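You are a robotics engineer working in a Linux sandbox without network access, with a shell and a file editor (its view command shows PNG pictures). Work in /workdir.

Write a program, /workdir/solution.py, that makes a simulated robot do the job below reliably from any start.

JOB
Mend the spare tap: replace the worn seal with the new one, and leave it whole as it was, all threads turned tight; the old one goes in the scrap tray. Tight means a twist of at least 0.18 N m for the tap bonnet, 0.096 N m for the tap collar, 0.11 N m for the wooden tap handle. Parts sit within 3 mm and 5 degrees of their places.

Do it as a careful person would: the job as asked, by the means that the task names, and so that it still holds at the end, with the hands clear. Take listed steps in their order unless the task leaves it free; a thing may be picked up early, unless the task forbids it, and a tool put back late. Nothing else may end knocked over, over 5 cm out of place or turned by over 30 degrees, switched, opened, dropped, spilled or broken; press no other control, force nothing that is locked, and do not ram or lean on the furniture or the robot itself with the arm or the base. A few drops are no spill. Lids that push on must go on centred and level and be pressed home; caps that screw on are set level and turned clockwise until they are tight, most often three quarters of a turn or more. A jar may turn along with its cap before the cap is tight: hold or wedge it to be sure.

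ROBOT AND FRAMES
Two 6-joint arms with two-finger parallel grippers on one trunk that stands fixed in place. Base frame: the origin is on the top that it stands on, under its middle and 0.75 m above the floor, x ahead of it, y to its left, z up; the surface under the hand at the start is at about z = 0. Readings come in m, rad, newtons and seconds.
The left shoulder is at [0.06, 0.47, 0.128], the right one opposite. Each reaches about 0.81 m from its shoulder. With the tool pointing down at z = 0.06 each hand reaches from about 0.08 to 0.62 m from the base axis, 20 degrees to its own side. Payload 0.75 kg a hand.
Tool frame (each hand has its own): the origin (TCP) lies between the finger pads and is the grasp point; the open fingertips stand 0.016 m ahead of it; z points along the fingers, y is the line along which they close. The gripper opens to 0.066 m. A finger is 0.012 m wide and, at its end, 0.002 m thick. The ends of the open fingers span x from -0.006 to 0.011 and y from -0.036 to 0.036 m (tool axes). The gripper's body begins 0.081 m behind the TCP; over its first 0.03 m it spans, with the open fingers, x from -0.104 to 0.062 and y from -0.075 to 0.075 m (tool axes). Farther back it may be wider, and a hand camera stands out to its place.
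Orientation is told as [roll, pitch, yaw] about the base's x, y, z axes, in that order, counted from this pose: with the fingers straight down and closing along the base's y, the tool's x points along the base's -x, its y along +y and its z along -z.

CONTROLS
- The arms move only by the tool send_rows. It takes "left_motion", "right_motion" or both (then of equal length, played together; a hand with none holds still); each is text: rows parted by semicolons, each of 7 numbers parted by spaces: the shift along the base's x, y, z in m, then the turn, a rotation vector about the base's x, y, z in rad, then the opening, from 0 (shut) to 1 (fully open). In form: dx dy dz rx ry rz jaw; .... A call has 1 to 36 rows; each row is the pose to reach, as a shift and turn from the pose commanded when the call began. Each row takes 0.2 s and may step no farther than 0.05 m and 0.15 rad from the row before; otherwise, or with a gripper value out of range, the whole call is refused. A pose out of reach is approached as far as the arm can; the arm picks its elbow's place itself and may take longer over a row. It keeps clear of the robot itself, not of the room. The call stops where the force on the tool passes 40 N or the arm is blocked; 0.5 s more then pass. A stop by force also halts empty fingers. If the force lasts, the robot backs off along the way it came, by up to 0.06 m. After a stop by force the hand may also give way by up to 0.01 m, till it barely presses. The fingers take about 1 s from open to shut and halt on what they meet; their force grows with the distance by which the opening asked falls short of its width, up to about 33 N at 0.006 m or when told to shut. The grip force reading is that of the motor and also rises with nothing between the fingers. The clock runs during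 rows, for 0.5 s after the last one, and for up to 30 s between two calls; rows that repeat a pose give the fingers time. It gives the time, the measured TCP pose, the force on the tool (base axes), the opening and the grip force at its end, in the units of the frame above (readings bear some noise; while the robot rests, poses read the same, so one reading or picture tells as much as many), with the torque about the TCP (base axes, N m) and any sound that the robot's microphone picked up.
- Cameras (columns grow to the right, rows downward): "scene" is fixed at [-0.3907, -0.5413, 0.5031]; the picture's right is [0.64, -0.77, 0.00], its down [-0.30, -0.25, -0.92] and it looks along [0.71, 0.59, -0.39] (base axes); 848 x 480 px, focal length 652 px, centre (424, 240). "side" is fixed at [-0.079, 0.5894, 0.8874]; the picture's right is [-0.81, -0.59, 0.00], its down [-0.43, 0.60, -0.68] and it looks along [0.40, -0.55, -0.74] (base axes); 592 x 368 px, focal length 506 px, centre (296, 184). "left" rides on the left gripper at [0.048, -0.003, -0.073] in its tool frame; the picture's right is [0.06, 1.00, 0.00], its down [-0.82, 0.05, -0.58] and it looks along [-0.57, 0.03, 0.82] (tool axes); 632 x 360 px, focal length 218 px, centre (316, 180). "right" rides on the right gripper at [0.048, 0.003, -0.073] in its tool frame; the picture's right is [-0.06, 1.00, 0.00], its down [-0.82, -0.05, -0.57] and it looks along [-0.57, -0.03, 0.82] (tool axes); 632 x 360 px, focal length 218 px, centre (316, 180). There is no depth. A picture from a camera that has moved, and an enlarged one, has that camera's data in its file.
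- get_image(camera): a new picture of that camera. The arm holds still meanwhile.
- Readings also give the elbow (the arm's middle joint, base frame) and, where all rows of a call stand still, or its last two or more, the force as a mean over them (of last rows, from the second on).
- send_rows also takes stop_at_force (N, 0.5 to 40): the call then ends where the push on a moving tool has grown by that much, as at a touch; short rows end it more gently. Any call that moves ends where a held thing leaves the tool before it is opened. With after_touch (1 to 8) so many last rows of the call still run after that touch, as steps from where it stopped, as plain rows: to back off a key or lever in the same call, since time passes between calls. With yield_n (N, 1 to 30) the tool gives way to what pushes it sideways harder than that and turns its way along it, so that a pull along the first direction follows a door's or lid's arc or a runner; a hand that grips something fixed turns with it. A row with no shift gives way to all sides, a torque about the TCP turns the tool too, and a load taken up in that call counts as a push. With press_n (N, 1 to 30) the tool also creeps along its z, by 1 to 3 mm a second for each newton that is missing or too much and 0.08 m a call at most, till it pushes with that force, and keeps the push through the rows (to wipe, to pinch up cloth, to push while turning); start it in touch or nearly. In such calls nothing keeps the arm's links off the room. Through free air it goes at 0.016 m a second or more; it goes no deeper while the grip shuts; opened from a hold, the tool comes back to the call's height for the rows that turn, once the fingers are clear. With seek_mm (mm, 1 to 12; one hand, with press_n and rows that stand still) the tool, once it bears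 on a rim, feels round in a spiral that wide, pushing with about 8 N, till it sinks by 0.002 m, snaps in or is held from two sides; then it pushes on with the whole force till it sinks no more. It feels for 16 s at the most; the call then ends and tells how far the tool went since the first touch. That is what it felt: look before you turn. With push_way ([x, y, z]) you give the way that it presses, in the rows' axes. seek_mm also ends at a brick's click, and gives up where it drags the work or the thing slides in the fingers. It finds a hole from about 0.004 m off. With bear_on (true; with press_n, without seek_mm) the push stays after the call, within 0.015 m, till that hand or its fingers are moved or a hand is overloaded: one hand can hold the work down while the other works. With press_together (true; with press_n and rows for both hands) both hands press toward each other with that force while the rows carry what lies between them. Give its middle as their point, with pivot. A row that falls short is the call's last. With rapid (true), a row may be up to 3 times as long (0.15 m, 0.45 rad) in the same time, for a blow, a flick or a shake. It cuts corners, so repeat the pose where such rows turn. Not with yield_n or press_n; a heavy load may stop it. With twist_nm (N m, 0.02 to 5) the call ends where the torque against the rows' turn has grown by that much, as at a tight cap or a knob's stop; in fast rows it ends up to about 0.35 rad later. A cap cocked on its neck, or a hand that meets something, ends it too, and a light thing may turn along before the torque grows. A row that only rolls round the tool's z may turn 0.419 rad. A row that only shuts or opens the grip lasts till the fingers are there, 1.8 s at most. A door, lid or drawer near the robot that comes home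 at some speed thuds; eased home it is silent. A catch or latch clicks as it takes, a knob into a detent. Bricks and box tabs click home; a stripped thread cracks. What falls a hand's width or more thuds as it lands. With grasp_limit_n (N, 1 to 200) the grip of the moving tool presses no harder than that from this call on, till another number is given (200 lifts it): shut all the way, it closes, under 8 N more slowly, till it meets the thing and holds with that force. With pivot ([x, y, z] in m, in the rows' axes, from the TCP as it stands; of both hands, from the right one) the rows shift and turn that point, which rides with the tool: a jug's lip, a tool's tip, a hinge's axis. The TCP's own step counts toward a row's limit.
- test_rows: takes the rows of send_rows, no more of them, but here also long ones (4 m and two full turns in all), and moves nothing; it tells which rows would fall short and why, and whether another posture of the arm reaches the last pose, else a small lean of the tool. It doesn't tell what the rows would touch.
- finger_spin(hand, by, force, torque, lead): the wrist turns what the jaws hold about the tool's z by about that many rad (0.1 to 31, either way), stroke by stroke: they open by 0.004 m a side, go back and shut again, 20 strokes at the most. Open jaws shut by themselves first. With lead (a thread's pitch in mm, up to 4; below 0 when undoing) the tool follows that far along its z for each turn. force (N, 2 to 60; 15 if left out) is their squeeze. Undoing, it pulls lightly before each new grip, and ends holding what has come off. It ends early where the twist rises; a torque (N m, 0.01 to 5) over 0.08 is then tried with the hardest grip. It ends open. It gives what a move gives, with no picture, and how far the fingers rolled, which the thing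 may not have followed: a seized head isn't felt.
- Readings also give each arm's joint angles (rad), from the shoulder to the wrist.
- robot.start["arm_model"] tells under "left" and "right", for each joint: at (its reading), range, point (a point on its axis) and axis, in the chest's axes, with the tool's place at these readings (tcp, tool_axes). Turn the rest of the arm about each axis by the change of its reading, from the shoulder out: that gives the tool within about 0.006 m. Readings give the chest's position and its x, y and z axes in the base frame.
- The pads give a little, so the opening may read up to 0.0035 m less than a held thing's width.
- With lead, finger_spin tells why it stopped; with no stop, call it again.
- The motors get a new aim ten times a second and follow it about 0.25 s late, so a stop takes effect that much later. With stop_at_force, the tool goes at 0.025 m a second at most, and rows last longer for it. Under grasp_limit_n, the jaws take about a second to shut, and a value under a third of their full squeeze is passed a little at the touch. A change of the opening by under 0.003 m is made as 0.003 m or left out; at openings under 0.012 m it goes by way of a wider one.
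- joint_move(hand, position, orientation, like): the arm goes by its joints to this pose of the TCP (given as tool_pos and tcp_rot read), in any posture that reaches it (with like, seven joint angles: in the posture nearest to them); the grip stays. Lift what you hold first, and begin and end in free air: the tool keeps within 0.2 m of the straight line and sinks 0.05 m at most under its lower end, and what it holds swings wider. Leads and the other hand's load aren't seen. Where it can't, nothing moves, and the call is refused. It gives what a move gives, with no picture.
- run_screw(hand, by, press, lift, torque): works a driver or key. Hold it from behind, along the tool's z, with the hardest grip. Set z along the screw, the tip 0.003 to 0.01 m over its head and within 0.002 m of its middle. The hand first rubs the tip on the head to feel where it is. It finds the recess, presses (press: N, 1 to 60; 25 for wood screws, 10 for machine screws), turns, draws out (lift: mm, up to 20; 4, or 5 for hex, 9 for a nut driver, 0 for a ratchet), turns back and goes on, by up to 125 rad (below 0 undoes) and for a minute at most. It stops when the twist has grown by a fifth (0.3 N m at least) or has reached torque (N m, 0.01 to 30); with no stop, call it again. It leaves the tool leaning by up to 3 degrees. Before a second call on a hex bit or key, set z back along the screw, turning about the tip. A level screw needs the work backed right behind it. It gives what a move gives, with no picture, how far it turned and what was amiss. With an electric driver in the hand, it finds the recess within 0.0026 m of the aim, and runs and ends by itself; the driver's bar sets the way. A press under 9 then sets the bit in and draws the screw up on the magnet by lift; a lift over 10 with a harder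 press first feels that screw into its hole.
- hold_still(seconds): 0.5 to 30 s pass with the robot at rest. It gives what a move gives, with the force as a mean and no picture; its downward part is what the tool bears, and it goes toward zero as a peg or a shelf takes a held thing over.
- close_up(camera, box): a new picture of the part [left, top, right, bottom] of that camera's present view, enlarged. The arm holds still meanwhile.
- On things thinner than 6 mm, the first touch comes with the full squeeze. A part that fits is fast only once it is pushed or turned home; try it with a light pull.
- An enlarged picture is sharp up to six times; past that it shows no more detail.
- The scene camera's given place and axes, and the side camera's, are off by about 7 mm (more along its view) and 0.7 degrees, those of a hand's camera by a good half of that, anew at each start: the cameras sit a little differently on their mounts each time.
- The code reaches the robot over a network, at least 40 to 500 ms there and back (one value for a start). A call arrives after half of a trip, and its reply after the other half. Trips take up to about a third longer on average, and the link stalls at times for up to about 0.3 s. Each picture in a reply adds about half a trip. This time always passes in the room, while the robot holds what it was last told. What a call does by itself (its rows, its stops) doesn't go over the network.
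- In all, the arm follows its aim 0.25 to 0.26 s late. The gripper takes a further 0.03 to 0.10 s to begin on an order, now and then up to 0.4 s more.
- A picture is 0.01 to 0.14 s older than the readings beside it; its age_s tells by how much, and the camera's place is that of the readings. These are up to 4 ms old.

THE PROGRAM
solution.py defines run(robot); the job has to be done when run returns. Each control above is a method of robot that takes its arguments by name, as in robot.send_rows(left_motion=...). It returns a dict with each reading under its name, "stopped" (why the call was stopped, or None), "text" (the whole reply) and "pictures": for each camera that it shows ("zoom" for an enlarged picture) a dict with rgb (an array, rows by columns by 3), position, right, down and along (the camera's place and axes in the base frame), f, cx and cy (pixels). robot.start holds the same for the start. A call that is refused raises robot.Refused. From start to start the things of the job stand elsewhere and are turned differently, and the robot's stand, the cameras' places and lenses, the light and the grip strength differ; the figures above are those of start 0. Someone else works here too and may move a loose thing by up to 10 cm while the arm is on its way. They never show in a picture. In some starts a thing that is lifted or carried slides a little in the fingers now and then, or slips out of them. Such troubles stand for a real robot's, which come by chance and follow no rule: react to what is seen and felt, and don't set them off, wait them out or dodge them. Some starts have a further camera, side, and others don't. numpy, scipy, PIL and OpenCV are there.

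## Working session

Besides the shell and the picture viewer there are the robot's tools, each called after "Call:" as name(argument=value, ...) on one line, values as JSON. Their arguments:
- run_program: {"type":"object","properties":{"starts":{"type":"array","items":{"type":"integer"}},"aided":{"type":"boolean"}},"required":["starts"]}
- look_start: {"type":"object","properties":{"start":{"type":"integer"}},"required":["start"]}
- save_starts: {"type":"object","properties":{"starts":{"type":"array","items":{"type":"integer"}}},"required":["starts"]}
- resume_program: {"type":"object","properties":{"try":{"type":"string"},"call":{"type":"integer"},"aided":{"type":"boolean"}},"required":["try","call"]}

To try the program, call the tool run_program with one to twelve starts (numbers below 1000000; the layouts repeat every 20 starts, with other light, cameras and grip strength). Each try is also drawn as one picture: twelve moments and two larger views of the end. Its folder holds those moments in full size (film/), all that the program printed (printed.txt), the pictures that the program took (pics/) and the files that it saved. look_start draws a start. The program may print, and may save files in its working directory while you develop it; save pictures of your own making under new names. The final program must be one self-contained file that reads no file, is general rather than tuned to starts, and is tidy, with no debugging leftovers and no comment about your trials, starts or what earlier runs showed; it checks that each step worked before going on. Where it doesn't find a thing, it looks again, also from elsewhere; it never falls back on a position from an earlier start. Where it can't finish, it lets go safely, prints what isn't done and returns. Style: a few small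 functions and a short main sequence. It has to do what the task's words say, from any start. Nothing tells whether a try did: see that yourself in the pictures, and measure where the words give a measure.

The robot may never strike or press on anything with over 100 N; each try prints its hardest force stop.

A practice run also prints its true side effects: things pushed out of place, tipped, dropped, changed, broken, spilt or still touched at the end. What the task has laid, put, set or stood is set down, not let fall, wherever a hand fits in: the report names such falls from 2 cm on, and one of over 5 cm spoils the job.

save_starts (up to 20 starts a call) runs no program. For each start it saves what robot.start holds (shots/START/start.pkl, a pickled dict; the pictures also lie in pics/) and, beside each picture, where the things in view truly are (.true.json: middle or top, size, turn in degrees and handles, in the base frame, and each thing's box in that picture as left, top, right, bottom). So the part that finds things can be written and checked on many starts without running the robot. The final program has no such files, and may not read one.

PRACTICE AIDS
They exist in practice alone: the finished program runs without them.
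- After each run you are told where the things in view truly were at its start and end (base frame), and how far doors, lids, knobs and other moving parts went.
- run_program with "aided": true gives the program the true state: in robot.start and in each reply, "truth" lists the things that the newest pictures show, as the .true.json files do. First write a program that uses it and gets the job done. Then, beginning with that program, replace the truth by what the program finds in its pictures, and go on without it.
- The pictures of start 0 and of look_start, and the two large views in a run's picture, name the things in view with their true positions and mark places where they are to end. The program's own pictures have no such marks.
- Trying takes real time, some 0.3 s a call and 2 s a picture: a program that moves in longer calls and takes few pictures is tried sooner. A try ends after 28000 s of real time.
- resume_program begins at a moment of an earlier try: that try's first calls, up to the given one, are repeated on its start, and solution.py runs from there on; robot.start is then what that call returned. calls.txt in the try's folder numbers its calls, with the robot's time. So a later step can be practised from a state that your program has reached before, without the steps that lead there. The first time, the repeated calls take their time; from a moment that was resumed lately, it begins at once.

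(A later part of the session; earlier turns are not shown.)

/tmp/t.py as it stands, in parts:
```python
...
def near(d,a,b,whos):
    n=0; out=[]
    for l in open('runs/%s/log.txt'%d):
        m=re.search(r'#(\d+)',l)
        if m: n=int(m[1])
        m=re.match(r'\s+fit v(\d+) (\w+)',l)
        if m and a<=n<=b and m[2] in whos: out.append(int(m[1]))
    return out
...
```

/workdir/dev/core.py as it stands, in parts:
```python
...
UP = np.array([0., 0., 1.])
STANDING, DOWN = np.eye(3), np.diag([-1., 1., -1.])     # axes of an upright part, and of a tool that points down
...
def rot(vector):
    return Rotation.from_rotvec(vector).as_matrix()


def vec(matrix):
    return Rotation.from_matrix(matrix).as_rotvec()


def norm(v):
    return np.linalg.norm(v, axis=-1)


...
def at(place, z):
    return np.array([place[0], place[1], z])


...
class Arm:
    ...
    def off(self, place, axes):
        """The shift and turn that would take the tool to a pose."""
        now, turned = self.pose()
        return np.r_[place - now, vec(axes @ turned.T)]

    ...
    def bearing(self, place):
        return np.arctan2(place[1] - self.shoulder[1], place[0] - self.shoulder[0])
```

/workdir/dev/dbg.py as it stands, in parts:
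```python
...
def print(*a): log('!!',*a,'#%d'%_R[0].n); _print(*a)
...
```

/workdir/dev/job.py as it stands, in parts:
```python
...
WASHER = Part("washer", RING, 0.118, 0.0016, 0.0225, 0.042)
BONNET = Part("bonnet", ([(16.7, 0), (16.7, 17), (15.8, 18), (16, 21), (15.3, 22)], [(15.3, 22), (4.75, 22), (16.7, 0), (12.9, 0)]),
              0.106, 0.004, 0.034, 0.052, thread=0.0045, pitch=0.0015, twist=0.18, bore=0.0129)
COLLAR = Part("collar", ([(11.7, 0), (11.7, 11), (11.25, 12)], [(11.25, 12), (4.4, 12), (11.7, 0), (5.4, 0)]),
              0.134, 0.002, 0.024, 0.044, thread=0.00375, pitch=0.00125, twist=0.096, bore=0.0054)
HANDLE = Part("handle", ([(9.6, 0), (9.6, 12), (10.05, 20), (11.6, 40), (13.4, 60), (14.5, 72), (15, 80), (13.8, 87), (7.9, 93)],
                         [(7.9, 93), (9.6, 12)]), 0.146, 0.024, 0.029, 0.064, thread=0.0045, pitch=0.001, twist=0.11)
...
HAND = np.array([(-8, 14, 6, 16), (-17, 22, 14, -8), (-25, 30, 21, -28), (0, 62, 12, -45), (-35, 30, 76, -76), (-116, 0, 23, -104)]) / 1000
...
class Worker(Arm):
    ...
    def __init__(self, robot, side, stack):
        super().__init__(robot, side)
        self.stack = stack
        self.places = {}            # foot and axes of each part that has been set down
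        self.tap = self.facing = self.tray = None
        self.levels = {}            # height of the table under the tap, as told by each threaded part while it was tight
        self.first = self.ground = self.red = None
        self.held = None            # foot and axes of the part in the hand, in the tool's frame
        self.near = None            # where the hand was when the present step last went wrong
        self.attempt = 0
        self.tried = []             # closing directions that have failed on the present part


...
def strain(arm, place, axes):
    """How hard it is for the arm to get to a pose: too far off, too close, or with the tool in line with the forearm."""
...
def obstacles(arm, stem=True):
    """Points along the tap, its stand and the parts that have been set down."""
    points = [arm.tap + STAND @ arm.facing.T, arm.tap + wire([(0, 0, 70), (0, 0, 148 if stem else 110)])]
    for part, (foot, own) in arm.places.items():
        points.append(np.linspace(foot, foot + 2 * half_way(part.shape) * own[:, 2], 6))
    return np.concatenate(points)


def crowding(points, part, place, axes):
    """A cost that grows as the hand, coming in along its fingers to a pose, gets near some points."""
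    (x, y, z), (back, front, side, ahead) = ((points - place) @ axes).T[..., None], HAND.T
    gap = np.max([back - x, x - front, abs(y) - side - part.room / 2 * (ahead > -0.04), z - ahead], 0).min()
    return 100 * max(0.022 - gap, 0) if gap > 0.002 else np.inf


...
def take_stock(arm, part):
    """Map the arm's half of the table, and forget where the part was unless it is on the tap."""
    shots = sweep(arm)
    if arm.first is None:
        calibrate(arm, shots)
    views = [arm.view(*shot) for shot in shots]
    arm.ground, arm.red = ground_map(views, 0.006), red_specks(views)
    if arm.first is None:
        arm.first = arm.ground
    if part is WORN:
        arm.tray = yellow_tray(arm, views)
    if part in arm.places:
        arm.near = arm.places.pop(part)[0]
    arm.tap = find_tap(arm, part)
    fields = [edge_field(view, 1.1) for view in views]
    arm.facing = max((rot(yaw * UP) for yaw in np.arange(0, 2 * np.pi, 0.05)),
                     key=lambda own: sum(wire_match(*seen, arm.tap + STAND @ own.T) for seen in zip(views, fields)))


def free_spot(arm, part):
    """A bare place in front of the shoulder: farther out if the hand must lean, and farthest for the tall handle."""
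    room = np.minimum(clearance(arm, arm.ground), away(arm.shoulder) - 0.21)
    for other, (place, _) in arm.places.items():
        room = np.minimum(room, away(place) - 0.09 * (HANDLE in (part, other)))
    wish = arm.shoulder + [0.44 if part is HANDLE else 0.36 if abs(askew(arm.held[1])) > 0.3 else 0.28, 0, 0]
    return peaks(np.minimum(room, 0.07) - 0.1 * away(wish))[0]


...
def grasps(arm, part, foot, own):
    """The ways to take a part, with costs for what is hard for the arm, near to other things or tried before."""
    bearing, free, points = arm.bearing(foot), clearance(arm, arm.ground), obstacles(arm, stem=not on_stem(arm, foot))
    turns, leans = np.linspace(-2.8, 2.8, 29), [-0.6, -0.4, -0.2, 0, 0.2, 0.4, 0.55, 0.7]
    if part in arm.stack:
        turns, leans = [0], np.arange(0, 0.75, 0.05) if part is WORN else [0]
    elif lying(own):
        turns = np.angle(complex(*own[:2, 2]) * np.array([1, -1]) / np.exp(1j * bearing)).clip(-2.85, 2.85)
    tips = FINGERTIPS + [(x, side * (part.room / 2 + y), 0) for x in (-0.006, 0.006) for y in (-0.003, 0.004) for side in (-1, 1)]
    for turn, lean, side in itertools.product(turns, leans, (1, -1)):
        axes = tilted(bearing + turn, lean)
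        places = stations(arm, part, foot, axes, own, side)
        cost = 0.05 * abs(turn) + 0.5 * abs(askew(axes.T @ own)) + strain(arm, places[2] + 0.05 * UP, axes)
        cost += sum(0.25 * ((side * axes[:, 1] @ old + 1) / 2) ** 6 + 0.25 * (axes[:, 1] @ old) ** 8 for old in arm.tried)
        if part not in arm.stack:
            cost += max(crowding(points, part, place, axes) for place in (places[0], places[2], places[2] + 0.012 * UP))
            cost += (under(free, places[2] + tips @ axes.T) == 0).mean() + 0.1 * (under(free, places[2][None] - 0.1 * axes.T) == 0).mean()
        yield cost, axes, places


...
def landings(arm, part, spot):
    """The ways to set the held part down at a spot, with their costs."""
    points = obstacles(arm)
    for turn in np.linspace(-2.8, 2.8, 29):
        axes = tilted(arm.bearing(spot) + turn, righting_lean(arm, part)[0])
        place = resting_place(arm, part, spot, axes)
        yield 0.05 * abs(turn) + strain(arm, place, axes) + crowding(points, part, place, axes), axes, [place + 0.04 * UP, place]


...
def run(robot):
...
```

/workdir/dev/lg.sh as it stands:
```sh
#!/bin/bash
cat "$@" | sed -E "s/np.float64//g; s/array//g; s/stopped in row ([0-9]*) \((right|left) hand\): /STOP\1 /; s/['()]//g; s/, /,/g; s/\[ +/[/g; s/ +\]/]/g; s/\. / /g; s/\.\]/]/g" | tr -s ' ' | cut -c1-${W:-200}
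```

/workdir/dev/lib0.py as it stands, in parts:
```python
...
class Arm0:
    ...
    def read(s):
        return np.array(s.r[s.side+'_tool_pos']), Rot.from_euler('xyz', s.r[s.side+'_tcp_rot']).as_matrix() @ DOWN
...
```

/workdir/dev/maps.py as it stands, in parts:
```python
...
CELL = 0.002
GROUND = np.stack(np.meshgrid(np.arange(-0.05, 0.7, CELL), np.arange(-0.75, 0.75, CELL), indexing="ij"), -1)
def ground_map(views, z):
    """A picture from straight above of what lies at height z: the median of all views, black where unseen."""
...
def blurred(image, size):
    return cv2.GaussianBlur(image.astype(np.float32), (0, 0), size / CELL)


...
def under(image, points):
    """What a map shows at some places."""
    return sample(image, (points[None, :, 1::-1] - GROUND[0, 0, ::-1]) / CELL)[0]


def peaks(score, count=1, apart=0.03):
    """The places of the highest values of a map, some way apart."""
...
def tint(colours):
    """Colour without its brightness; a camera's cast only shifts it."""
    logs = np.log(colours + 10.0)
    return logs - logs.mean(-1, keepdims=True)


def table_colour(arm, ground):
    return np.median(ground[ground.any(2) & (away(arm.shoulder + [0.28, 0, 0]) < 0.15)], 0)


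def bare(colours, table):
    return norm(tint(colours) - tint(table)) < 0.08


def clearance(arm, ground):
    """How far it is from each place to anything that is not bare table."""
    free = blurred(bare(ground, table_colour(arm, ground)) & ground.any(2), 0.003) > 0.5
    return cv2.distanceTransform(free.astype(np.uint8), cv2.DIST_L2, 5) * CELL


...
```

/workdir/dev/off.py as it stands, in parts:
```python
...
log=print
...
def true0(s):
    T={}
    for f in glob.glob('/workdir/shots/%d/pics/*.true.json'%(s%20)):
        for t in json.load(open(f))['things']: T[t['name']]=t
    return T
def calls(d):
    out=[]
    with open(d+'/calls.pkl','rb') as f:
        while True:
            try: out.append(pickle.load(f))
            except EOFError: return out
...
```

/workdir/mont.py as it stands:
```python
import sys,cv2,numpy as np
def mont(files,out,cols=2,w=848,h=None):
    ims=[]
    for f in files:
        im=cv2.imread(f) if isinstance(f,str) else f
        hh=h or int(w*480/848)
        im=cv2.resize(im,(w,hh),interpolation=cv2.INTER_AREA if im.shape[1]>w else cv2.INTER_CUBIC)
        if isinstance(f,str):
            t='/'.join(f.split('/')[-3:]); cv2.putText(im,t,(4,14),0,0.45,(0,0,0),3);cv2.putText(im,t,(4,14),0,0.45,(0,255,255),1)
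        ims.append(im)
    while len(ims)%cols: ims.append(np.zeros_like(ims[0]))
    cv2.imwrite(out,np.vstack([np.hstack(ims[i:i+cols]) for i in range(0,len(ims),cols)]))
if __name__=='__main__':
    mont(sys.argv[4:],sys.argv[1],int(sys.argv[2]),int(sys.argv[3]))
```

View /workdir/runs/039_start243/film.png

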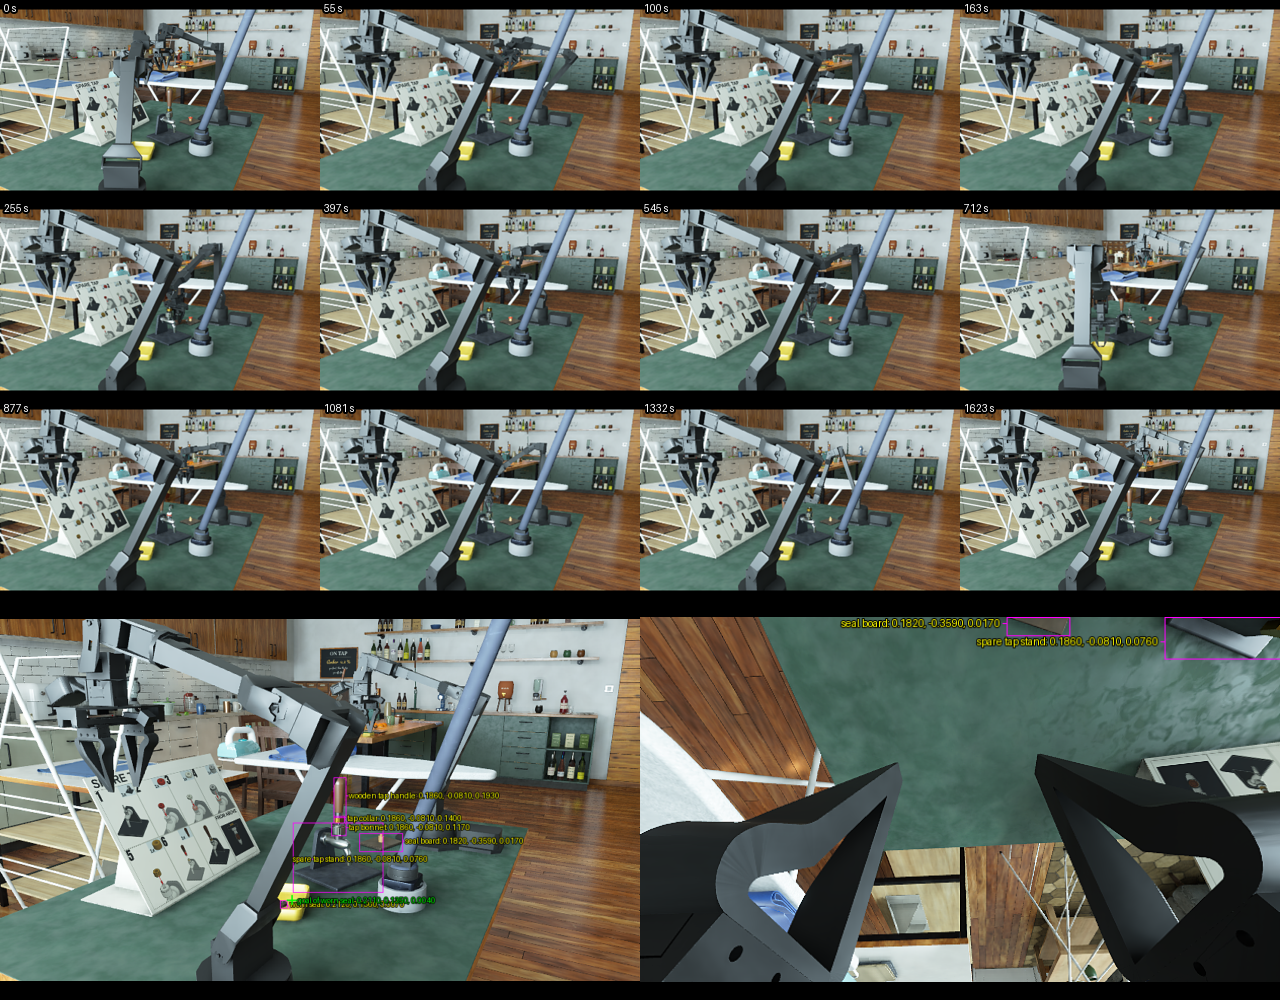

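```bash
cd /workdir; cat dev/maps.py; python3 - <<'EOF'
exec(open('/workdir/dev/off.py').read())
ims=[]
for s in (240,241,242,243,244,247,248,259):
    f=sorted(glob.glob('/workdir/runs/039_start%d/map*_right.png'%s),key=lambda f:int(f.split('map')[-1].split('_')[0]))[0]
    ims.append(cv2.imread(f))
print(ims[0].shape)
mont(ims,'/tmp/m.jpg',4,420)
EOF
```

```text
# Maps of the table

CELL = 0.002
GROUND = np.stack(np.meshgrid(np.arange(-0.05, 0.7, CELL), np.arange(-0.75, 0.75, CELL), indexing="ij"), -1)


def ground_map(views, z):
    """A picture from straight above of what lies at height z: the median of all views, black where unseen."""
    points, layers = np.dstack([GROUND, np.full(GROUND.shape[:2], z)]), []
    for view in views:
        rays = points - view.place
        seen = view.shows(points) & (norm(rays[..., :2]) < -1.4 * rays[..., 2])
        layers.append(np.where(seen[..., None], sample(view.rgb, view.pixel(points)), np.uint16(999)))
    layers = np.sort(layers, 0)
    count = (layers < 999).sum(0)
    return (np.take_along_axis(layers, count[None] // 2, 0)[0] * (count > 1)).astype(np.uint8)


def blurred(image, size):
    return cv2.GaussianBlur(image.astype(np.float32), (0, 0), size / CELL)


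def away(place):
    return norm(GROUND - place[:2])


def under(image, points):
    """What a map shows at some places."""
    return sample(image, (points[None, :, 1::-1] - GROUND[0, 0, ::-1]) / CELL)[0]


def peaks(score, count=1, apart=0.03):
    """The places of the highest values of a map, some way apart."""
    places = []
    for _ in range(count):
        places.append(at(GROUND.reshape(-1, 2)[score.argmax()], 0))
        score = np.where(away(places[-1]) > apart, score, -np.inf)
    return places


def tint(colours):
    """Colour without its brightness; a camera's cast only shifts it."""
    logs = np.log(colours + 10.0)
    return logs - logs.mean(-1, keepdims=True)


def table_colour(arm, ground):
    return np.median(ground[ground.any(2) & (away(arm.shoulder + [0.28, 0, 0]) < 0.15)], 0)


def bare(colours, table):
    return norm(tint(colours) - tint(table)) < 0.08


def clearance(arm, ground):
    """How far it is from each place to anything that is not bare table."""
    free = blurred(bare(ground, table_colour(arm, ground)) & ground.any(2), 0.003) > 0.5
    return cv2.distanceTransform(free.astype(np.uint8), cv2.DIST_L2, 5) * CELL


def dark_plates(arm, ground):
    """Where the tap's stand may be: broad patches, no brighter than the table and neither green nor brown."""
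    table = table_colour(arm, ground)
    plate = ground.any(2) & (norm(tint(ground) - tint(table) - [0.075, -0.12, 0.045]) < 0.07) & (ground[..., 1] < 1.4 * table[1])
    return peaks(blurred(plate & (away(arm.shoulder) > 0.13), 0.045) * (away(arm.shoulder) < 0.65), 3, 0.05)


def yellow_tray(arm, views):
    """The corners of the scrap tray, at the height of its floor."""
    ground = ground_map(views, 0.02)
    yellow = (tint(ground) - tint(table_colour(arm, ground))) @ [0.7, 0, -0.7] > 0.42
    patches = cv2.findContours(cv2.dilate(yellow.astype(np.uint8), np.ones((3, 3))), cv2.RETR_EXTERNAL, cv2.CHAIN_APPROX_SIMPLE)[0]
    for box in map(cv2.minAreaRect, sorted(patches, key=cv2.contourArea, reverse=True)):
        if np.allclose(np.sort(box[1]) * CELL, [0.108, 0.138], atol=0.025):
            return np.array([at(GROUND[0, 0] + CELL * corner[::-1], 0.004) for corner in cv2.boxPoints(box)])
    raise Trouble("the tray is not to be seen")


def red_specks(views):
    """A map that is high at small red things, on the table or as high as a peg."""
    reds = [(ground_map(views, z) @ [1, -1.3, 0]).clip(0) for z in (0.008, 0.03)]
    return np.max([blurred(red, 0.005) - blurred(red, 0.025) for red in reds], 0)


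def new_specks(before, after, size):
    """A map that is high at round things of about a size that one ground map shows and an earlier one does not."""
    old, new = (np.dstack([tint(ground), 0.4 * np.log(ground[..., 1:2] + 10.0)]) for ground in (before, after))
    change = blurred(norm(new - old) * (blurred(before.any(2) & after.any(2), 0.004) > 0.99), size)
    xx, xy, yy = (cv2.Sobel(change, -1, *order) * (size / CELL) ** 2 for order in ((2, 0), (1, 1), (0, 2)))
    return np.tanh(4 * (-(xx + yy) / 2 - np.hypot((xx - yy) / 2, xy)))
(375, 750, 3)
```

View /tmp/m.jpg

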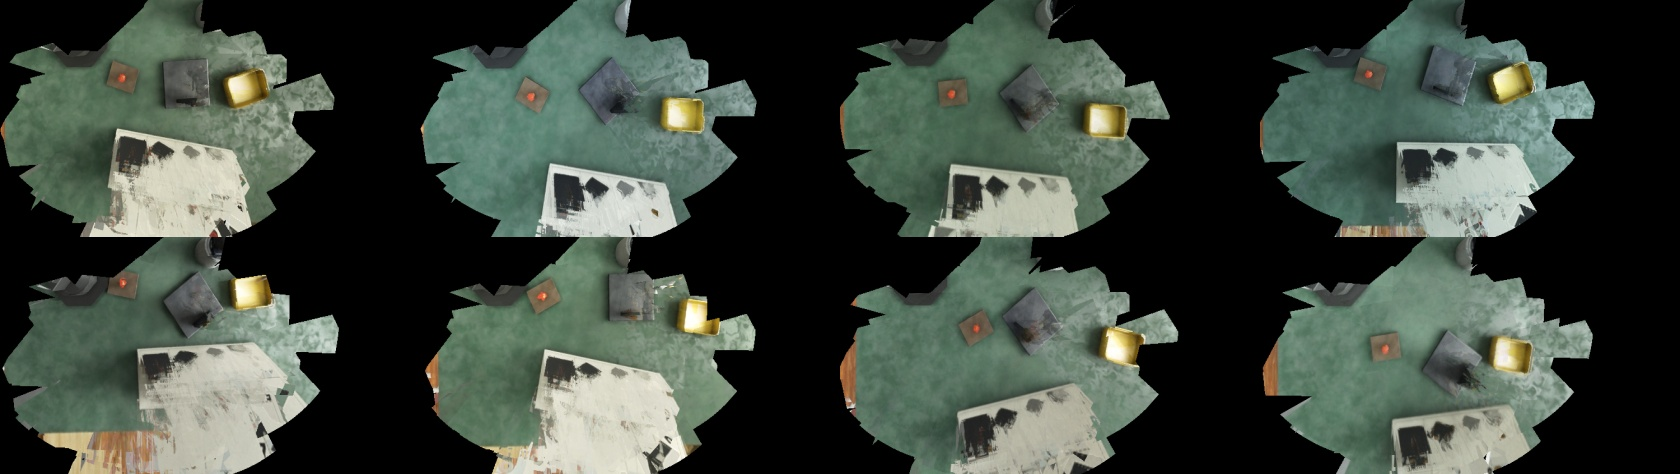

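```bash
cd /workdir; cat > /tmp/t5.py <<'EOF'
exec(open('/workdir/dev/off.py').read())
class A: pass
def leaflet(arm, ground):
    table = table_colour(arm, ground)
    pale = (norm(tint(ground) - tint(table) - OFF) < 0.1) & (ground[..., 1] > 1.2 * table[1])
    patches = cv2.findContours((blurred(pale, 0.004) > 0.5).astype(np.uint8), cv2.RETR_EXTERNAL, cv2.CHAIN_APPROX_SIMPLE)[0]
    covered = cv2.fillConvexPoly(np.zeros(pale.shape), cv2.convexHull(max(patches, key=cv2.contourArea)), 1)
    points = np.dstack([GROUND, 2 * CELL * covered.cumsum(0) * covered])[::5, ::10].reshape(-1, 3)
    return points[(points[:, 2] > 0) & (points[:, 2] < 0.3)],pale
rows=[];maps=[]
for f in sorted(glob.glob('/workdir/runs/03[2-9]_*/map*.png')):
    s=int(f.split('start')[1].split('/')[0]); side=f[:-4].split('_')[-1]
    arm=A(); arm.shoulder=np.array([.06,.47 if side=='left' else -.47,.128])
    g=cv2.imread(f)[...,::-1].copy(); t=true0(s)['spare tap leaflet']
    R=rot(np.radians(t['yaw']+90)*UP); c=at(t['centre'],0)
    pts=c+np.array([(x,y,0) for x in np.arange(-.02,.06,.01) for y in np.arange(-.15,.15,.01)])@R.T
    col=under(g,pts); col=col[col.any(1)]; tb=table_colour(arm,g)
    if len(col): m=np.median(col,0); rows.append([*(tint(m)-tint(tb)),m[1]/tb[1],tb[1]])
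    maps.append((f,arm,g,c,R))
rows=np.array(rows); print(len(rows),len(maps)); print(np.percentile(rows,[0,2,50,98,100],axis=0))
OFF=np.median(rows,0)[:3]
res=[]
for f,arm,g,c,R in maps:
    P,pale=leaflet(arm,g)
    true=c+np.array([(-.0965+.134*k,y,.265*k) for k in np.linspace(0,1,8) for y in np.linspace(-.21,.21,15)])@R.T
    true=true[norm((true-arm.shoulder)[:,:2])<0.62]
    D=norm(true[:,None]-P[None]); loc=(P-c)@R
    miss=D.min(1).max() if len(true) else 0
    extra=np.maximum(np.maximum(abs(loc[:,1])-.21,-.0965-loc[:,0]),0)[norm((P-arm.shoulder)[:,:2])<0.62]
    res.append((miss,extra.max() if len(extra) else 0,f,g,P,pale))
print(np.percentile([r[:2] for r in res],[50,90,98,100],axis=0))
ims=[]
for key in (0,1):
    seen=set()
    for r in sorted(res,key=lambda r:-r[key]):
        d=r[2].split('/')[3]
        if d in seen: continue
        seen.add(d)
        im=r[3][...,::-1].copy(); im[r[5]]=im[r[5]]//2+[127,0,0]
        for p in r[4]: cv2.circle(im,tuple(int(v) for v in (p[1::-1]-GROUND[0,0,::-1])/CELL),1,(0,0,255),-1)
        cv2.putText(im,'%s %.3f %.3f'%(r[2][14:],r[0],r[1]),(4,24),0,.8,(0,255,255),2); ims.append(im)
        if len(seen)==6: break
mont(ims,'/tmp/m.jpg',4,440)
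EOF
python3 /tmp/t5.py
```

```text
401 401
[[  0.0425  -0.1335  -0.0648   0.5049  70.    ]
 [  0.0582  -0.1287  -0.058    1.1087  78.    ]
 [  0.1368  -0.1078  -0.0295   1.56   128.    ]
 [  0.167   -0.0673   0.0222   2.1667 189.    ]
 [  0.1713  -0.0163   0.0401   2.4085 230.    ]]Traceback (most recent call last):
  File "/tmp/t5.py", line 24, in <module>
    P,pale=leaflet(arm,g)
           ~~~~~~~^^^^^^^
  File "/tmp/t5.py", line 7, in leaflet
    covered = cv2.fillConvexPoly(np.zeros(pale.shape), cv2.convexHull(max(patches, key=cv2.contourArea)), 1)
                                                                      ~~~^^^^^^^^^^^^^^^^^^^^^^^^^^^^^^
ValueError: max() iterable argument is empty
```

View /tmp/m.jpg

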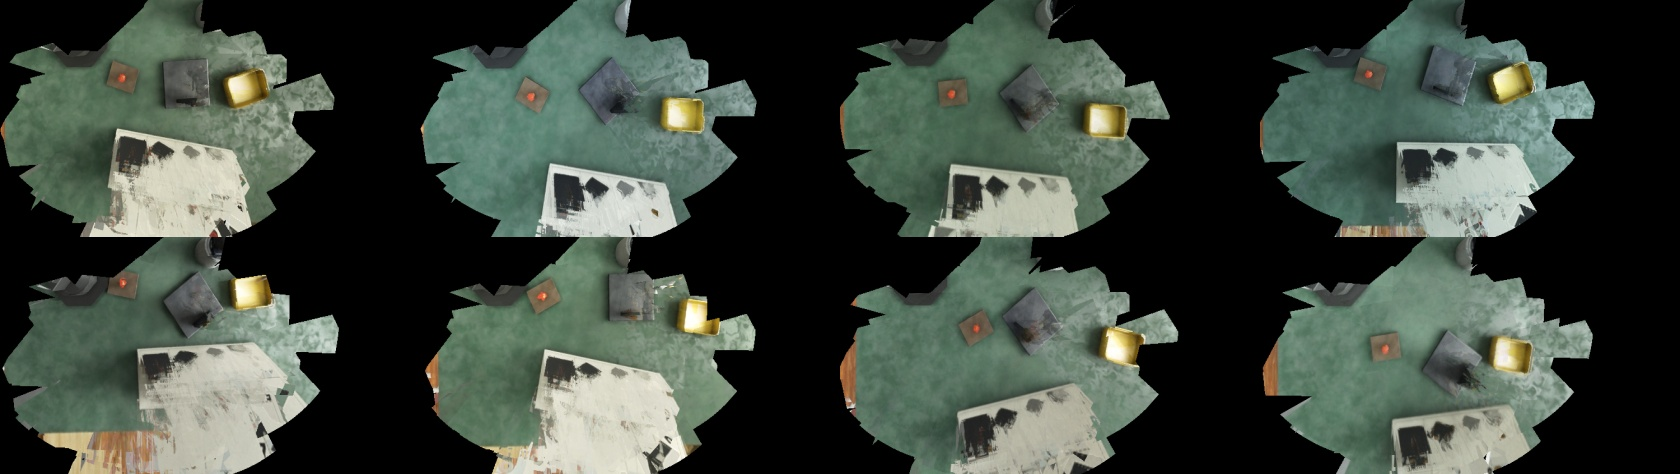

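```bash
cd /workdir; cat > /tmp/t5.py <<'EOF'
exec(open('/workdir/dev/off.py').read())
class A: pass
def leaflet(arm, ground):
    """Points on the leaflet, which leans back from the near edge of a wide patch that is not bare table."""
    covered, found = np.where(bare(ground, table_colour(arm, ground)), -1.0, 1.0) * ground.any(2), []
    x, y = np.mgrid[-140:141, -140:141] * CELL
    for yaw in np.arange(-0.6, 0.6, 0.06):
        depth, side = x * np.cos(yaw) + y * np.sin(yaw), abs(y * np.cos(yaw) - x * np.sin(yaw))
        footprint = 2.0 * ((abs(depth - 0.05) < 0.05) & (side < 0.21)) - ((abs(depth - 0.035) < 0.065) & (side < 0.24))
        score = cv2.filter2D(covered, -1, footprint, borderType=cv2.BORDER_CONSTANT)
        found.append((score.max(), yaw, peaks(score)[0]))
    _, yaw, edge = max(found, key=lambda match: match[0])
    face = np.array([(z / 2, y, z) for y in np.linspace(-0.21, 0.21, 22) for z in np.linspace(0, 0.265, 14)])
    return edge + face @ rot(yaw * UP).T
res=[];t0=time.time();done=set()
for f in sorted(glob.glob('/workdir/runs/03[2-9]_*/map*.png')):
    s=int(f.split('start')[1].split('/')[0]); side=f[:-4].split('_')[-1]
    if (s,side) in done: continue
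    done.add((s,side))
    arm=A(); arm.shoulder=np.array([.06,.47 if side=='left' else -.47,.128])
    g=cv2.imread(f)[...,::-1].copy(); t=true0(s)['spare tap leaflet']
    R=rot(np.radians(t['yaw']+90)*UP); c=at(t['centre'],0)
    P=leaflet(arm,g); loc=(P-c)@R
    k=0 if side=='right' else -14
    e=loc[k]-[-.0965,-.21 if side=='right' else .21,0]
    res.append((norm(e),e,f,g,P))
print(len(res),(time.time()-t0)/len(res)); print(np.percentile([r[1] for r in res],[0,5,50,95,100],axis=0))
ims=[]
for r in sorted(res,key=lambda r:-r[0])[:8]:
    im=r[3][...,::-1].copy()
    for p in r[4]: cv2.circle(im,tuple(int(v) for v in (p[1::-1]-GROUND[0,0,::-1])/CELL),2,(0,0,255),-1)
    cv2.putText(im,'%s %.3f'%(r[2][14:],r[0]),(4,24),0,.8,(0,255,255),2); ims.append(im)
mont(ims,'/tmp/m.jpg',4,440)
EOF
python3 /tmp/t5.py
```

```text
102 0.3931846197913675
[[-0.0202 -0.0301  0.    ]
 [-0.0163 -0.014   0.    ]
 [-0.0012 -0.0007  0.    ]
 [ 0.0132  0.0135  0.    ]
 [ 0.0629  0.1374  0.    ]]
```

View /tmp/m.jpg

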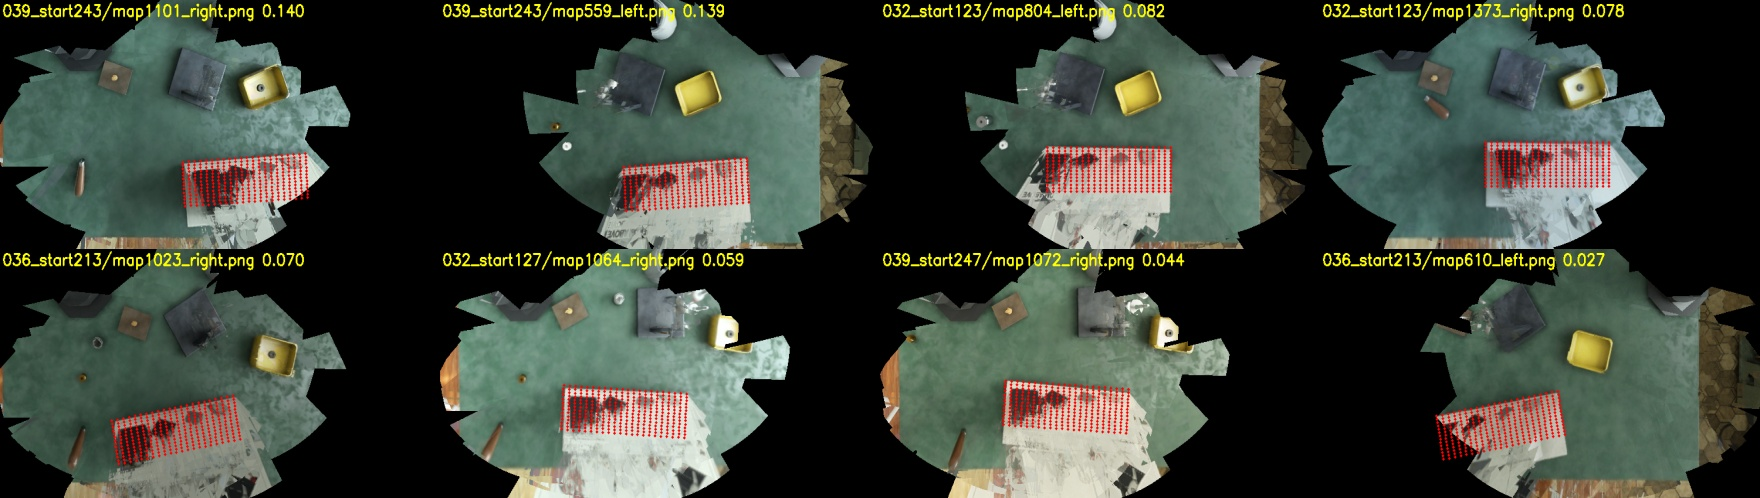

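```bash
cd /workdir; python3 - <<'EOF'
s=open('/tmp/t5.py').read().split('res=[];')[0]; exec(s)
for d in sorted(glob.glob('/workdir/runs/03[2-9]_*')):
    fs=sorted(glob.glob(d+'/map*_right.png'),key=lambda f:int(f.split('map')[-1].split('_')[0]))
    if len(fs)<2: continue
    arm=A(); arm.shoulder=np.array([.06,-.47,.128])
    get=lambda f: leaflet(arm,cv2.imread(f)[...,::-1].copy())[0]
    a=get(fs[0])
    if norm(get(fs[-1])-a)<0.012: continue
    out=[];last=a;ln=0
    for f in fs[1:]:
        p=get(f); n=int(f.split('map')[-1].split('_')[0])
        if norm(p-last)>0.01: out.append((ln,n,((p-last)[:2]*1000).round().tolist()))
        last=p;ln=n
    print(d[14:],out)
EOF
```

```text
032_start122 [(561, 729, [17.0, -5.0])]
032_start123 [(168, 266, [-20.0, 82.0])]
032_start127 [(261, 569, [61.0, -17.0])]
032_start129 [(170, 432, [0.0, 16.0])]
033_start140 [(1148, 1286, [49.0, -7.0])]
033_start150 [(1888, 1966, [87.0, 7.0])]
033_start156 [(158, 320, [2.0, 16.0])]
036_start212 [(245, 681, [-14.0, -2.0])]
036_start213 [(0, 160, [0.0, 10.0]), (396, 524, [63.0, -13.0])]
037_start232 [(0, 591, [-14.0, -0.0])]
039_start243 [(166, 266, [39.0, 138.0])]
039_start247 [(473, 935, [47.0, -13.0])]
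```

```bash
cd /workdir; g(){ echo "--- $1"; W=125 dev/lg.sh runs/$1/log.txt | awk -v a=$2 -v b=$3 '{if(match($0,/#[0-9]+/)) n=substr($0,RSTART+1,RLENGTH-1)+0} n>=a&&n<=b' | grep -E '^!!|^==|follow|^ stock' | awk '/^!!|^==|^ stock/{print;next} {match($0,/p \[[^]]*\] t \[[^]]*\]/); s=substr($0,RSTART,RLENGTH); gsub(/[][pt]/,"",s); split(s,v," "); if(v[4]^2+v[5]^2>400) print}' | cut -c1-110 | head -${4:-12}; }; g 039_start247 473 935; g 036_start213 396 524; g 033_start150 1888 1966; g 033_start140 1148 1286; g 032_start127 261 569 14;  g 032_start123 168 266
```

```text
--- 039_start247
== scrap_seal call 524 t 5.6
 stock 1 [0.1382 -0.0046 -0.003] facing -84 stand [142,-1,76] -90.0/0 worn [142,-1,115] -90.0/0
== mount_seal call 613 t 743.9
== mount_washer call 682 t 936.2
== mount_bonnet call 748 t 1013.1
== mount_collar call 866 t 1196.2
!! collar: the held thing left the tool #898
 stock 3 [0.1398 0.0015 -0.001] facing -95 stand [141,-2,76] -90.0/0 collar [330,-468,6] 178.0/180
--- 036_start213
 follow<travel<inspect #406 p [75 -327.5 204.8] t [-12.6 34.3] gap 51.8 F [0.9 0.2 1.7] T -0.07 q6 -1.41 
 follow<travel<inspect #407 p [77 -326.1 153.3] t [-11.4 35.5] gap 51.8 F [0.5 -0.1 1] T 0.08 q6 -1.55 
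 follow<travel<inspect #408 p [59.3 -251.5 62.6] t [-10.6 35.7] gap 51.8 F [0.7 0.6 1.1] T 0.03 q6 -1.45 
 follow<rise<cheapest #431 p [114.4 -277.3 117] t [-10.4 35.3] gap 31.7 F [-0.2 0.1 -2.8] T -0.07 q6 -1.54 
 follow<rise<cheapest #432 p [118 -276.5 203.7] t [-10.4 35.4] gap 31.7 F [0.8 0.4 -3] T -0.02 q6 -1.31 
 follow<travel<set_down #436 p [408 -364.8 207.4] t [-30.6 -9] gap 31.7 F [-5 -1 -0.1] T 0.0 q6 0.04 
 follow<travel<set_down #437 p [407.4 -365.7 169.5] t [-30.6 -9.1] gap 31.7 F [-0.5 0.5 3.7] T 0.01 q6 0.01 
 follow<travel<set_down #438 p [338.2 -387.5 59.5] t [-32 -9.5] gap 31.7 F [4.2 1.4 -2.2] T 0.01 q6 0.00 
== park_washer call 448 t 563.7
 follow<rise<cheapest #449 p [403.7 -369.2 128.6] t [-30.6 -9.2] gap 51.7 F [-3.7 -2.4 -0.6] T -0.01 q6 0.02 
 follow<rise<cheapest #450 p [406.6 -367.8 195.3] t [-31.5 -9.3] gap 51.7 F [1.1 -0.5 -1.8] T -0.01 q6 0.02 
!! FAULT [any,-0.0036617381029118087] to tap 0.383 z 0.208
--- 033_start150
 follow<travel<approach #1921 p [549.2 -149 208] t [36.6 7.6] gap 51.8 F [-3.6 -3.3 -1.3] T -0.04 q6 0.71 
 follow<travel<approach #1922 p [554.6 -151.2 179.5] t [37.3 5.6] gap 51.8 F [1.1 0.7 1.3] T 0.0 q6 0.83 
 follow<travel<approach #1923 p [622.5 -137.9 80.6] t [36.7 5.5] gap 51.8 F [-6.4 -4.1 4.9] T 0.09 q6 0.79 
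!! bonnet: not seen where it should be #1927
 follow<rise<travel #1929 p [570.7 -187.3 151] t [35.8 3.3] gap 51.8 F [5.6 2.7 0.2] T 0.06 q6 0.77 
 follow<rise<travel #1930 p [566.1 -186.7 199] t [35.8 2.8] gap 51.8 F [1.3 -1.2 -2.8] T 0.03 q6 0.71 
 stock 2 [0.319 -0.0985 0.0011] facing -53 stand [303,-91,76] -54.0/0 bonnet [247,-471,16] -92.0/90
--- 033_start140
 follow<travel<approach #1180 p [389.5 -562.6 201.2] t [-21.4 10.8] gap 52.0 F [-4.7 1.5 -2] T 0.0 q6 -3.00 
 follow<travel<approach #1181 p [392.8 -563.8 187.3] t [-20.7 8.8] gap 52.0 F [3.8 -0.8 0.2] T -0.02 q6 -3.00 
 follow<travel<approach #1182 p [342.5 -544.8 79.1] t [-21.1 8] gap 52.0 F [4.1 -1.7 -1] T 0.04 q6 -2.99 
 follow<rise<cheapest #1207 p [389.1 -510.8 147.8] t [-20.6 8.2] gap 33.1 F [-3.1 0.6 -1.4] T -0.01 q6 -2.89 
 follow<rise<cheapest #1208 p [388.3 -514.7 199.6] t [-21.2 8.5] gap 33.1 F [0.6 0.3 -2.7] T 0.03 q6 -2.88 
 follow<travel<set_down #1212 p [221.2 -488 209.6] t [25.1 3] gap 33.1 F [0.7 -0.3 0.7] T 0.01 q6 -0.46 
 follow<travel<set_down #1213 p [217.9 -483.8 174.7] t [24.1 3.8] gap 33.1 F [1.1 -0.2 0.5] T 0.03 q6 -0.46 
 follow<travel<set_down #1214 p [268.2 -479.8 67.5] t [24.3 3.1] gap 33.1 F [0.1 -0.1 1.4] T 0.0 q6 -0.39 
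 follow<rise<cheapest #1223 p [217.9 -483.8 126.5] t [24.1 3.5] gap 52.0 F [0.1 0.3 -2.2] T 0.01 q6 -0.49 
 follow<rise<cheapest #1224 p [218.3 -484.3 206.9] t [24.7 3.2] gap 52.0 F [-1.1 0.3 -2.1] T 0.0 q6 -0.42 
 follow<travel<approach #1229 p [362.9 -402.5 205.7] t [-29.8 -10.7] gap 52.0 F [-4.1 -2.4 -0.6] T -0.04 q6 -0
 follow<travel<approach #1230 p [362.9 -399.9 167] t [-30.1 -11.2] gap 52.0 F [-1.6 0.2 5.2] T -0.03 q6 -0.04 
--- 032_start127
 follow<travel<approach #277 p [374 -373.7 202] t [33.1 -11.8] gap 64.3 F [-0.3 0.7 1.3] T -0.04 q6 1.21 
 follow<travel<approach #278 p [377.5 -374.3 159] t [35 -12] gap 64.3 F [0.5 -0.2 1] T -0.07 q6 1.37 
 follow<travel<approach #279 p [447.3 -399.7 63.9] t [34.9 -12.3] gap 64.3 F [-3.8 -1 3.8] T -0.04 q6 1.67 
 follow<rise<cheapest #301 p [402.7 -425.2 130.7] t [35.9 -11] gap 28.4 F [2.7 1.3 -0.5] T 0.08 q6 1.26 
 follow<rise<cheapest #302 p [397.7 -427.4 200] t [35.1 -11.7] gap 28.4 F [0.9 -0.2 -2.7] T 0.07 q6 0.98 
 follow<travel<set_down #308 p [514.1 -489.6 193.1] t [-19.9 -34.4] gap 28.4 F [-6.4 -1.3 -2.2] T 0.09 q6 -1.0
 follow<travel<set_down #309 p [518.2 -488.1 180.3] t [-21.5 -34.8] gap 28.4 F [-6.1 -1.3 -2] T 0.06 q6 -1.02 
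 follow<travel<set_down #310 p [485.6 -534.9 114] t [-22.4 -34.7] gap 28.4 F [6.5 1.3 -0.8] T -0.01 q6 -0.87 
== park_collar call 319 t 506.5
 follow<rise<cheapest #320 p [529.4 -465.9 166.6] t [-19.6 -35.1] gap 64.4 F [-6.4 -2.1 -0.4] T 0.03 q6 -0.98 
 follow<rise<cheapest #321 p [528.1 -465.5 195] t [-19.7 -35.1] gap 64.4 F [-5.1 -1.9 -1.2] T 0.1 q6 -1.05 rig
== park_bonnet call 403 t 636.7
== park_washer call 491 t 770.5
!! FAULT [any,-0.01982370370376826] to tap 0.449 z 0.116
--- 032_start123
 follow<travel<approach #178 p [-4.4 -226.4 207.5] t [28.1 23.3] gap 64.3 F [0.2 0.2 1.7] T 0.01 q6 1.82 
 follow<travel<approach #179 p [-1.9 -231 158.2] t [28.9 23.1] gap 64.3 F [0.3 0.5 0.2] T -0.06 q6 1.96 
 follow<travel<approach #180 p [56.9 -179.3 67.4] t [28.5 23.1] gap 64.3 F [-0.5 1 1.2] T -0.01 q6 2.05 
 follow<rise<cheapest #203 p [54.4 -238.9 129.4] t [29.2 23.7] gap 28.3 F [-0.1 -0.5 -2.9] T 0.09 q6 1.91 
 follow<rise<cheapest #204 p [51.5 -239.9 202.2] t [28.7 23.8] gap 28.3 F [-0.3 -0.6 -2] T 0.05 q6 1.70 
 follow<travel<set_down #210 p [520.3 -390.6 205.9] t [-8.5 -47.4] gap 28.3 F [-6.3 -4 0] T 0.04 q6 -1.17 
 follow<travel<set_down #211 p [516.4 -393.5 175.9] t [-8.3 -47] gap 28.3 F [1.7 1.4 -0.5] T -0.01 q6 -1.05 ST
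!! handle: the arm was blocked hand on something outside #211
 follow<rise<cheapest #212 p [519.5 -368.7 194.6] t [-7.9 -47.1] gap 28.3 F [-7.1 -3 -1.4] T 0.04 q6 -1.13 
 follow<travel<set_down #216 p [515 -385.5 196] t [-9.1 -47.8] gap 28.3 F [8 3.6 -1.1] T -0.08 q6 -1.15 
 follow<travel<set_down #217 p [514.5 -394.8 176.9] t [-8 -47.3] gap 28.3 F [6.6 2.7 1.8] T -0.07 q6 -1.04 
 follow<travel<set_down #218 p [497.2 -451.9 107.6] t [-8.5 -47.9] gap 28.3 F [4.9 3.4 -1.8] T -0.07 q6 -0.93 
```

```bash
cd /workdir; cat > dev/near.py <<'EOF'
# near.py limit run... : calls in which the hand or forearm comes near the leaflet's true start place
exec(open('/workdir/dev/off.py').read())
import re
def pose(r,s): return np.array(r[s+'_tool_pos']),Rotation.from_euler('xyz',r[s+'_tcp_rot']).as_matrix()@DOWN,np.array(r[s+'_elbow'])
def gap(P,p,R,e):
    (x,y,z),(back,front,side,ahead)=((P-p)@R).T[...,None],HAND.T
    d=np.maximum([np.maximum(back-x,x-front),abs(y)-side-.025*(ahead>-.04),np.maximum(z-ahead,np.array([-.08,-.08,-.08,-.1,-.11,-.16])-z)],0)
    hand=np.sqrt((d**2).sum(0)).min(0)
    w=p-.2*R[:,2]; arm=np.r_[np.linspace(p-.11*R[:,2],w,5),np.linspace(w,e,12)]
    g=np.r_[hand,norm(P[:,None]-arm).min()-.035]
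    return g.min(),g.argmin()
lim=float(sys.argv[1])
for d in sys.argv[2:]:
    t=true0(int(d.split('start')[1]))['spare tap leaflet']
    P=at(t['centre'],0)+np.array([(-.0965+.134*k,y,.265*k) for k in np.linspace(0,1,20) for y in np.linspace(-.21,.21,29)])@rot(np.radians(t['yaw']+90)*UP).T
    who={int(m[2]):m[1] for m in re.finditer(r'^ \. (\S+) #(\d+)',open(d+'/log.txt').read(),re.M)}
    last=None; out=[]
    for n,k,kw,r in calls(d):
        if k!='send_rows': continue
        s='left' if 'left_motion' in kw else 'right'
        if last is not None:
            (p0,R0,e0),(p1,R1,e1)=pose(last,s),pose(r,s); v=vec(R1@R0.T)
            m=int(max(norm(p1-p0)/.03,norm(v)/.3))+1
            g=min(gap(P,p0+u*(p1-p0),rot(u*v)@R0,e0+u*(e1-e0)) for u in np.arange(1,m+1)/m)
            out.append((g,n,who.get(n,'?'),s[0]))
        last=r
    best={}
    for g,n,w,s in sorted(out): best.setdefault(n//40,(g,n,w,s))
    print(d.split('/')[-1],'min %.0f'%(min(out)[0][0]*1000),'; '.join('#%d %s %s %.0f box%d'%(n,s,w[:24],g[0]*1000,g[1]) for g,n,w,s in list(best.values())[:3] if g[0]<lim))
EOF
python3 dev/near.py 0.035 runs/039_* runs/037_*
```

```text
039_start240 min 1 #372 r settle<set_down<park 1 box5; #552 r inspect<approach<pick 2 box5; #573 r follow<rise<travel 2 box5
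039_start241 min 79 
039_start242 min 27 #132 r touch_down<set_down<park 27 box4; #844 r settle<centre<clasp 29 box4; #839 r approach<pick<pick 31 box4
039_start243 min -33 #229 r follow<rise<travel -33 box6; #515 r settle<set_down<park 0 box5; #520 r grip<set_down<park 0 box5
039_start244 min 11 #530 r follow<travel<inspect 11 box5; #343 r touch_down<set_down<park 25 box4
039_start245 min 139 
039_start246 min 51 
039_start247 min 0 #878 r inspect<approach<pick 0 box4; #435 r follow<travel<set_down 0 box5; #484 r follow<travel<inspect 0 box5
039_start248 min 77 
039_start249 min 97 
039_start251 min 38 
039_start259 min 115 
037_start230 min 78 
037_start231 min 45 
037_start232 min 36 
037_start233 min 20 #358 r grip<set_down<park 20 box5; #360 r grip<let_go<let_go 20 box5
037_start234 min 109 
037_start235 min 77 
037_start236 min 101 
037_start237 min 48 
037_start238 min 87 
037_start239 min 116 
037_start254 min 107 
037_start274 min 109 
```

```bash
cd /workdir; cp dev/job.py dev/old/job_v8.py; cp dev/maps.py dev/old/maps_v8.py; python3 - <<'EOF'
def edit(p,*pairs):
    s=open(p).read()
    for a,b in pairs:
        assert s.count(a)==1,(a,s.count(a)); s=s.replace(a,b)
    open(p,'w').write(s)
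edit('/workdir/dev/maps.py',
('''def away(place):
    return norm(GROUND - place[:2])
''','''def away(*places):
    return np.min([norm(GROUND - place[:2]) for place in places], 0)
'''),
('''def red_specks(views):''','''def leaflet(arm, ground):
    """Points on the leaflet, which leans back from the near edge of a wide patch that is not bare table."""
    covered, found = np.where(bare(ground, table_colour(arm, ground)), -1.0, 1.0) * ground.any(2), []
    x, y = np.mgrid[-140:141, -140:141] * CELL
    for yaw in np.arange(-0.9, 0.9, 0.06):
        depth, side = x * np.cos(yaw) + y * np.sin(yaw), abs(y * np.cos(yaw) - x * np.sin(yaw))
        footprint = 2.0 * ((abs(depth - 0.05) < 0.05) & (side < 0.21)) - ((abs(depth - 0.035) < 0.065) & (side < 0.24))
        score = cv2.filter2D(covered, -1, footprint, borderType=cv2.BORDER_CONSTANT)
        found.append((score.max(), yaw, peaks(score)[0]))
    _, yaw, edge = max(found, key=lambda match: match[0])
    face = np.array([(z / 2, y, z) for y in np.linspace(-0.21, 0.21, 22) for z in np.linspace(0, 0.265, 13)])
    return edge + face @ rot(yaw * UP).T


def red_specks(views):'''))
edit('/workdir/dev/job.py',
('self.tap = self.facing = self.tray = None','self.tap = self.facing = self.tray = self.leaflet = None'),
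('''    """Points along the tap, its stand and the parts that have been set down."""
''','''    """Points on the leaflet, the tap, its stand and the parts that have been set down, and the room to leave round each."""
'''),
('''    return np.concatenate(points)


def crowding(points, part, place, axes):
    """A cost that grows as the hand, coming in along its fingers to a pose, gets near some points."""
''','''    return np.concatenate([arm.leaflet, *points]), np.repeat([0.05, 0.022], [len(arm.leaflet), sum(map(len, points))])


def crowding(things, part, place, axes):
    """A cost that grows as the hand, coming in along its fingers to a pose, gets near some obstacles."""
    points, room = things
'''),
('''    gap = np.max([back - x, x - front, abs(y) - side - part.room / 2 * (ahead > -0.04), z - ahead], 0).min()
    return 100 * max(0.022 - gap, 0) if gap > 0.002 else np.inf
''','''    gaps = np.max([back - x, x - front, abs(y) - side - part.room / 2 * (ahead > -0.04), z - ahead], 0).min(1)
    return 2.2 * max(1 - (gaps / room).min(), 0) if gaps.min() > 0.002 else np.inf
'''),
('''    arm.ground, arm.red = ground_map(views, 0.006), red_specks(views)
''','''    arm.ground, arm.red = ground_map(views, 0.006), red_specks(views)
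    arm.leaflet = leaflet(arm, arm.ground)
'''),
('''    room = np.minimum(clearance(arm, arm.ground), away(arm.shoulder) - 0.21)
''','''    room = np.min([clearance(arm, arm.ground), away(arm.shoulder) - 0.21, away(*arm.leaflet[::3]) - 0.08], 0)
'''),
('bearing, free, points = arm.bearing(foot)','bearing, free, things = arm.bearing(foot)'),
('max(crowding(points, part, place, axes) for place','max(crowding(things, part, place, axes) for place'),
('''    points = obstacles(arm)
''','''    things = obstacles(arm)
'''),
('strain(arm, place, axes) + crowding(points, part','strain(arm, place, axes) + crowding(things, part'))
EOF
cat > /tmp/t6.py <<'EOF'
exec(open('/workdir/dev/off.py').read())
class A: pass
ims=[];done={}
for f in sorted(glob.glob('/workdir/runs/03[79]_*/map*_right.png'),key=lambda f:int(f.split('map')[-1].split('_')[0])):
    done.setdefault(int(f.split('start')[1].split('/')[0])%20,f)
for s,f in sorted(done.items()):
    arm=A(); arm.shoulder=np.array([.06,-.47,.128]); arm.ground=cv2.imread(f)[...,::-1].copy(); arm.leaflet=leaflet(arm,arm.ground); arm.places={}; arm.held=(0,DOWN)
    im=arm.ground[...,::-1].copy(); px=lambda p:tuple(int(v) for v in (p[1::-1]-GROUND[0,0,::-1])/CELL)
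    for p in arm.leaflet: cv2.circle(im,px(p),2,(0,0,255),-1)
    t0=time.time()
    for part,c in zip((HANDLE,COLLAR,BONNET,WASHER),((0,100,200),(0,255,255),(255,0,0),(255,255,255))):
        p=free_spot(arm,part); arm.places[part]=(p,STANDING); cv2.circle(im,px(p),7,c,-1)
    cv2.putText(im,str(s),(4,30),0,1,(0,255,255),2); ims.append(im[:,:480])
print(len(ims),time.time()-t0); mont(ims,'/tmp/m.jpg',5,330)
EOF
python3 /tmp/t6.py
```

```text
20 2.902719020843506
```

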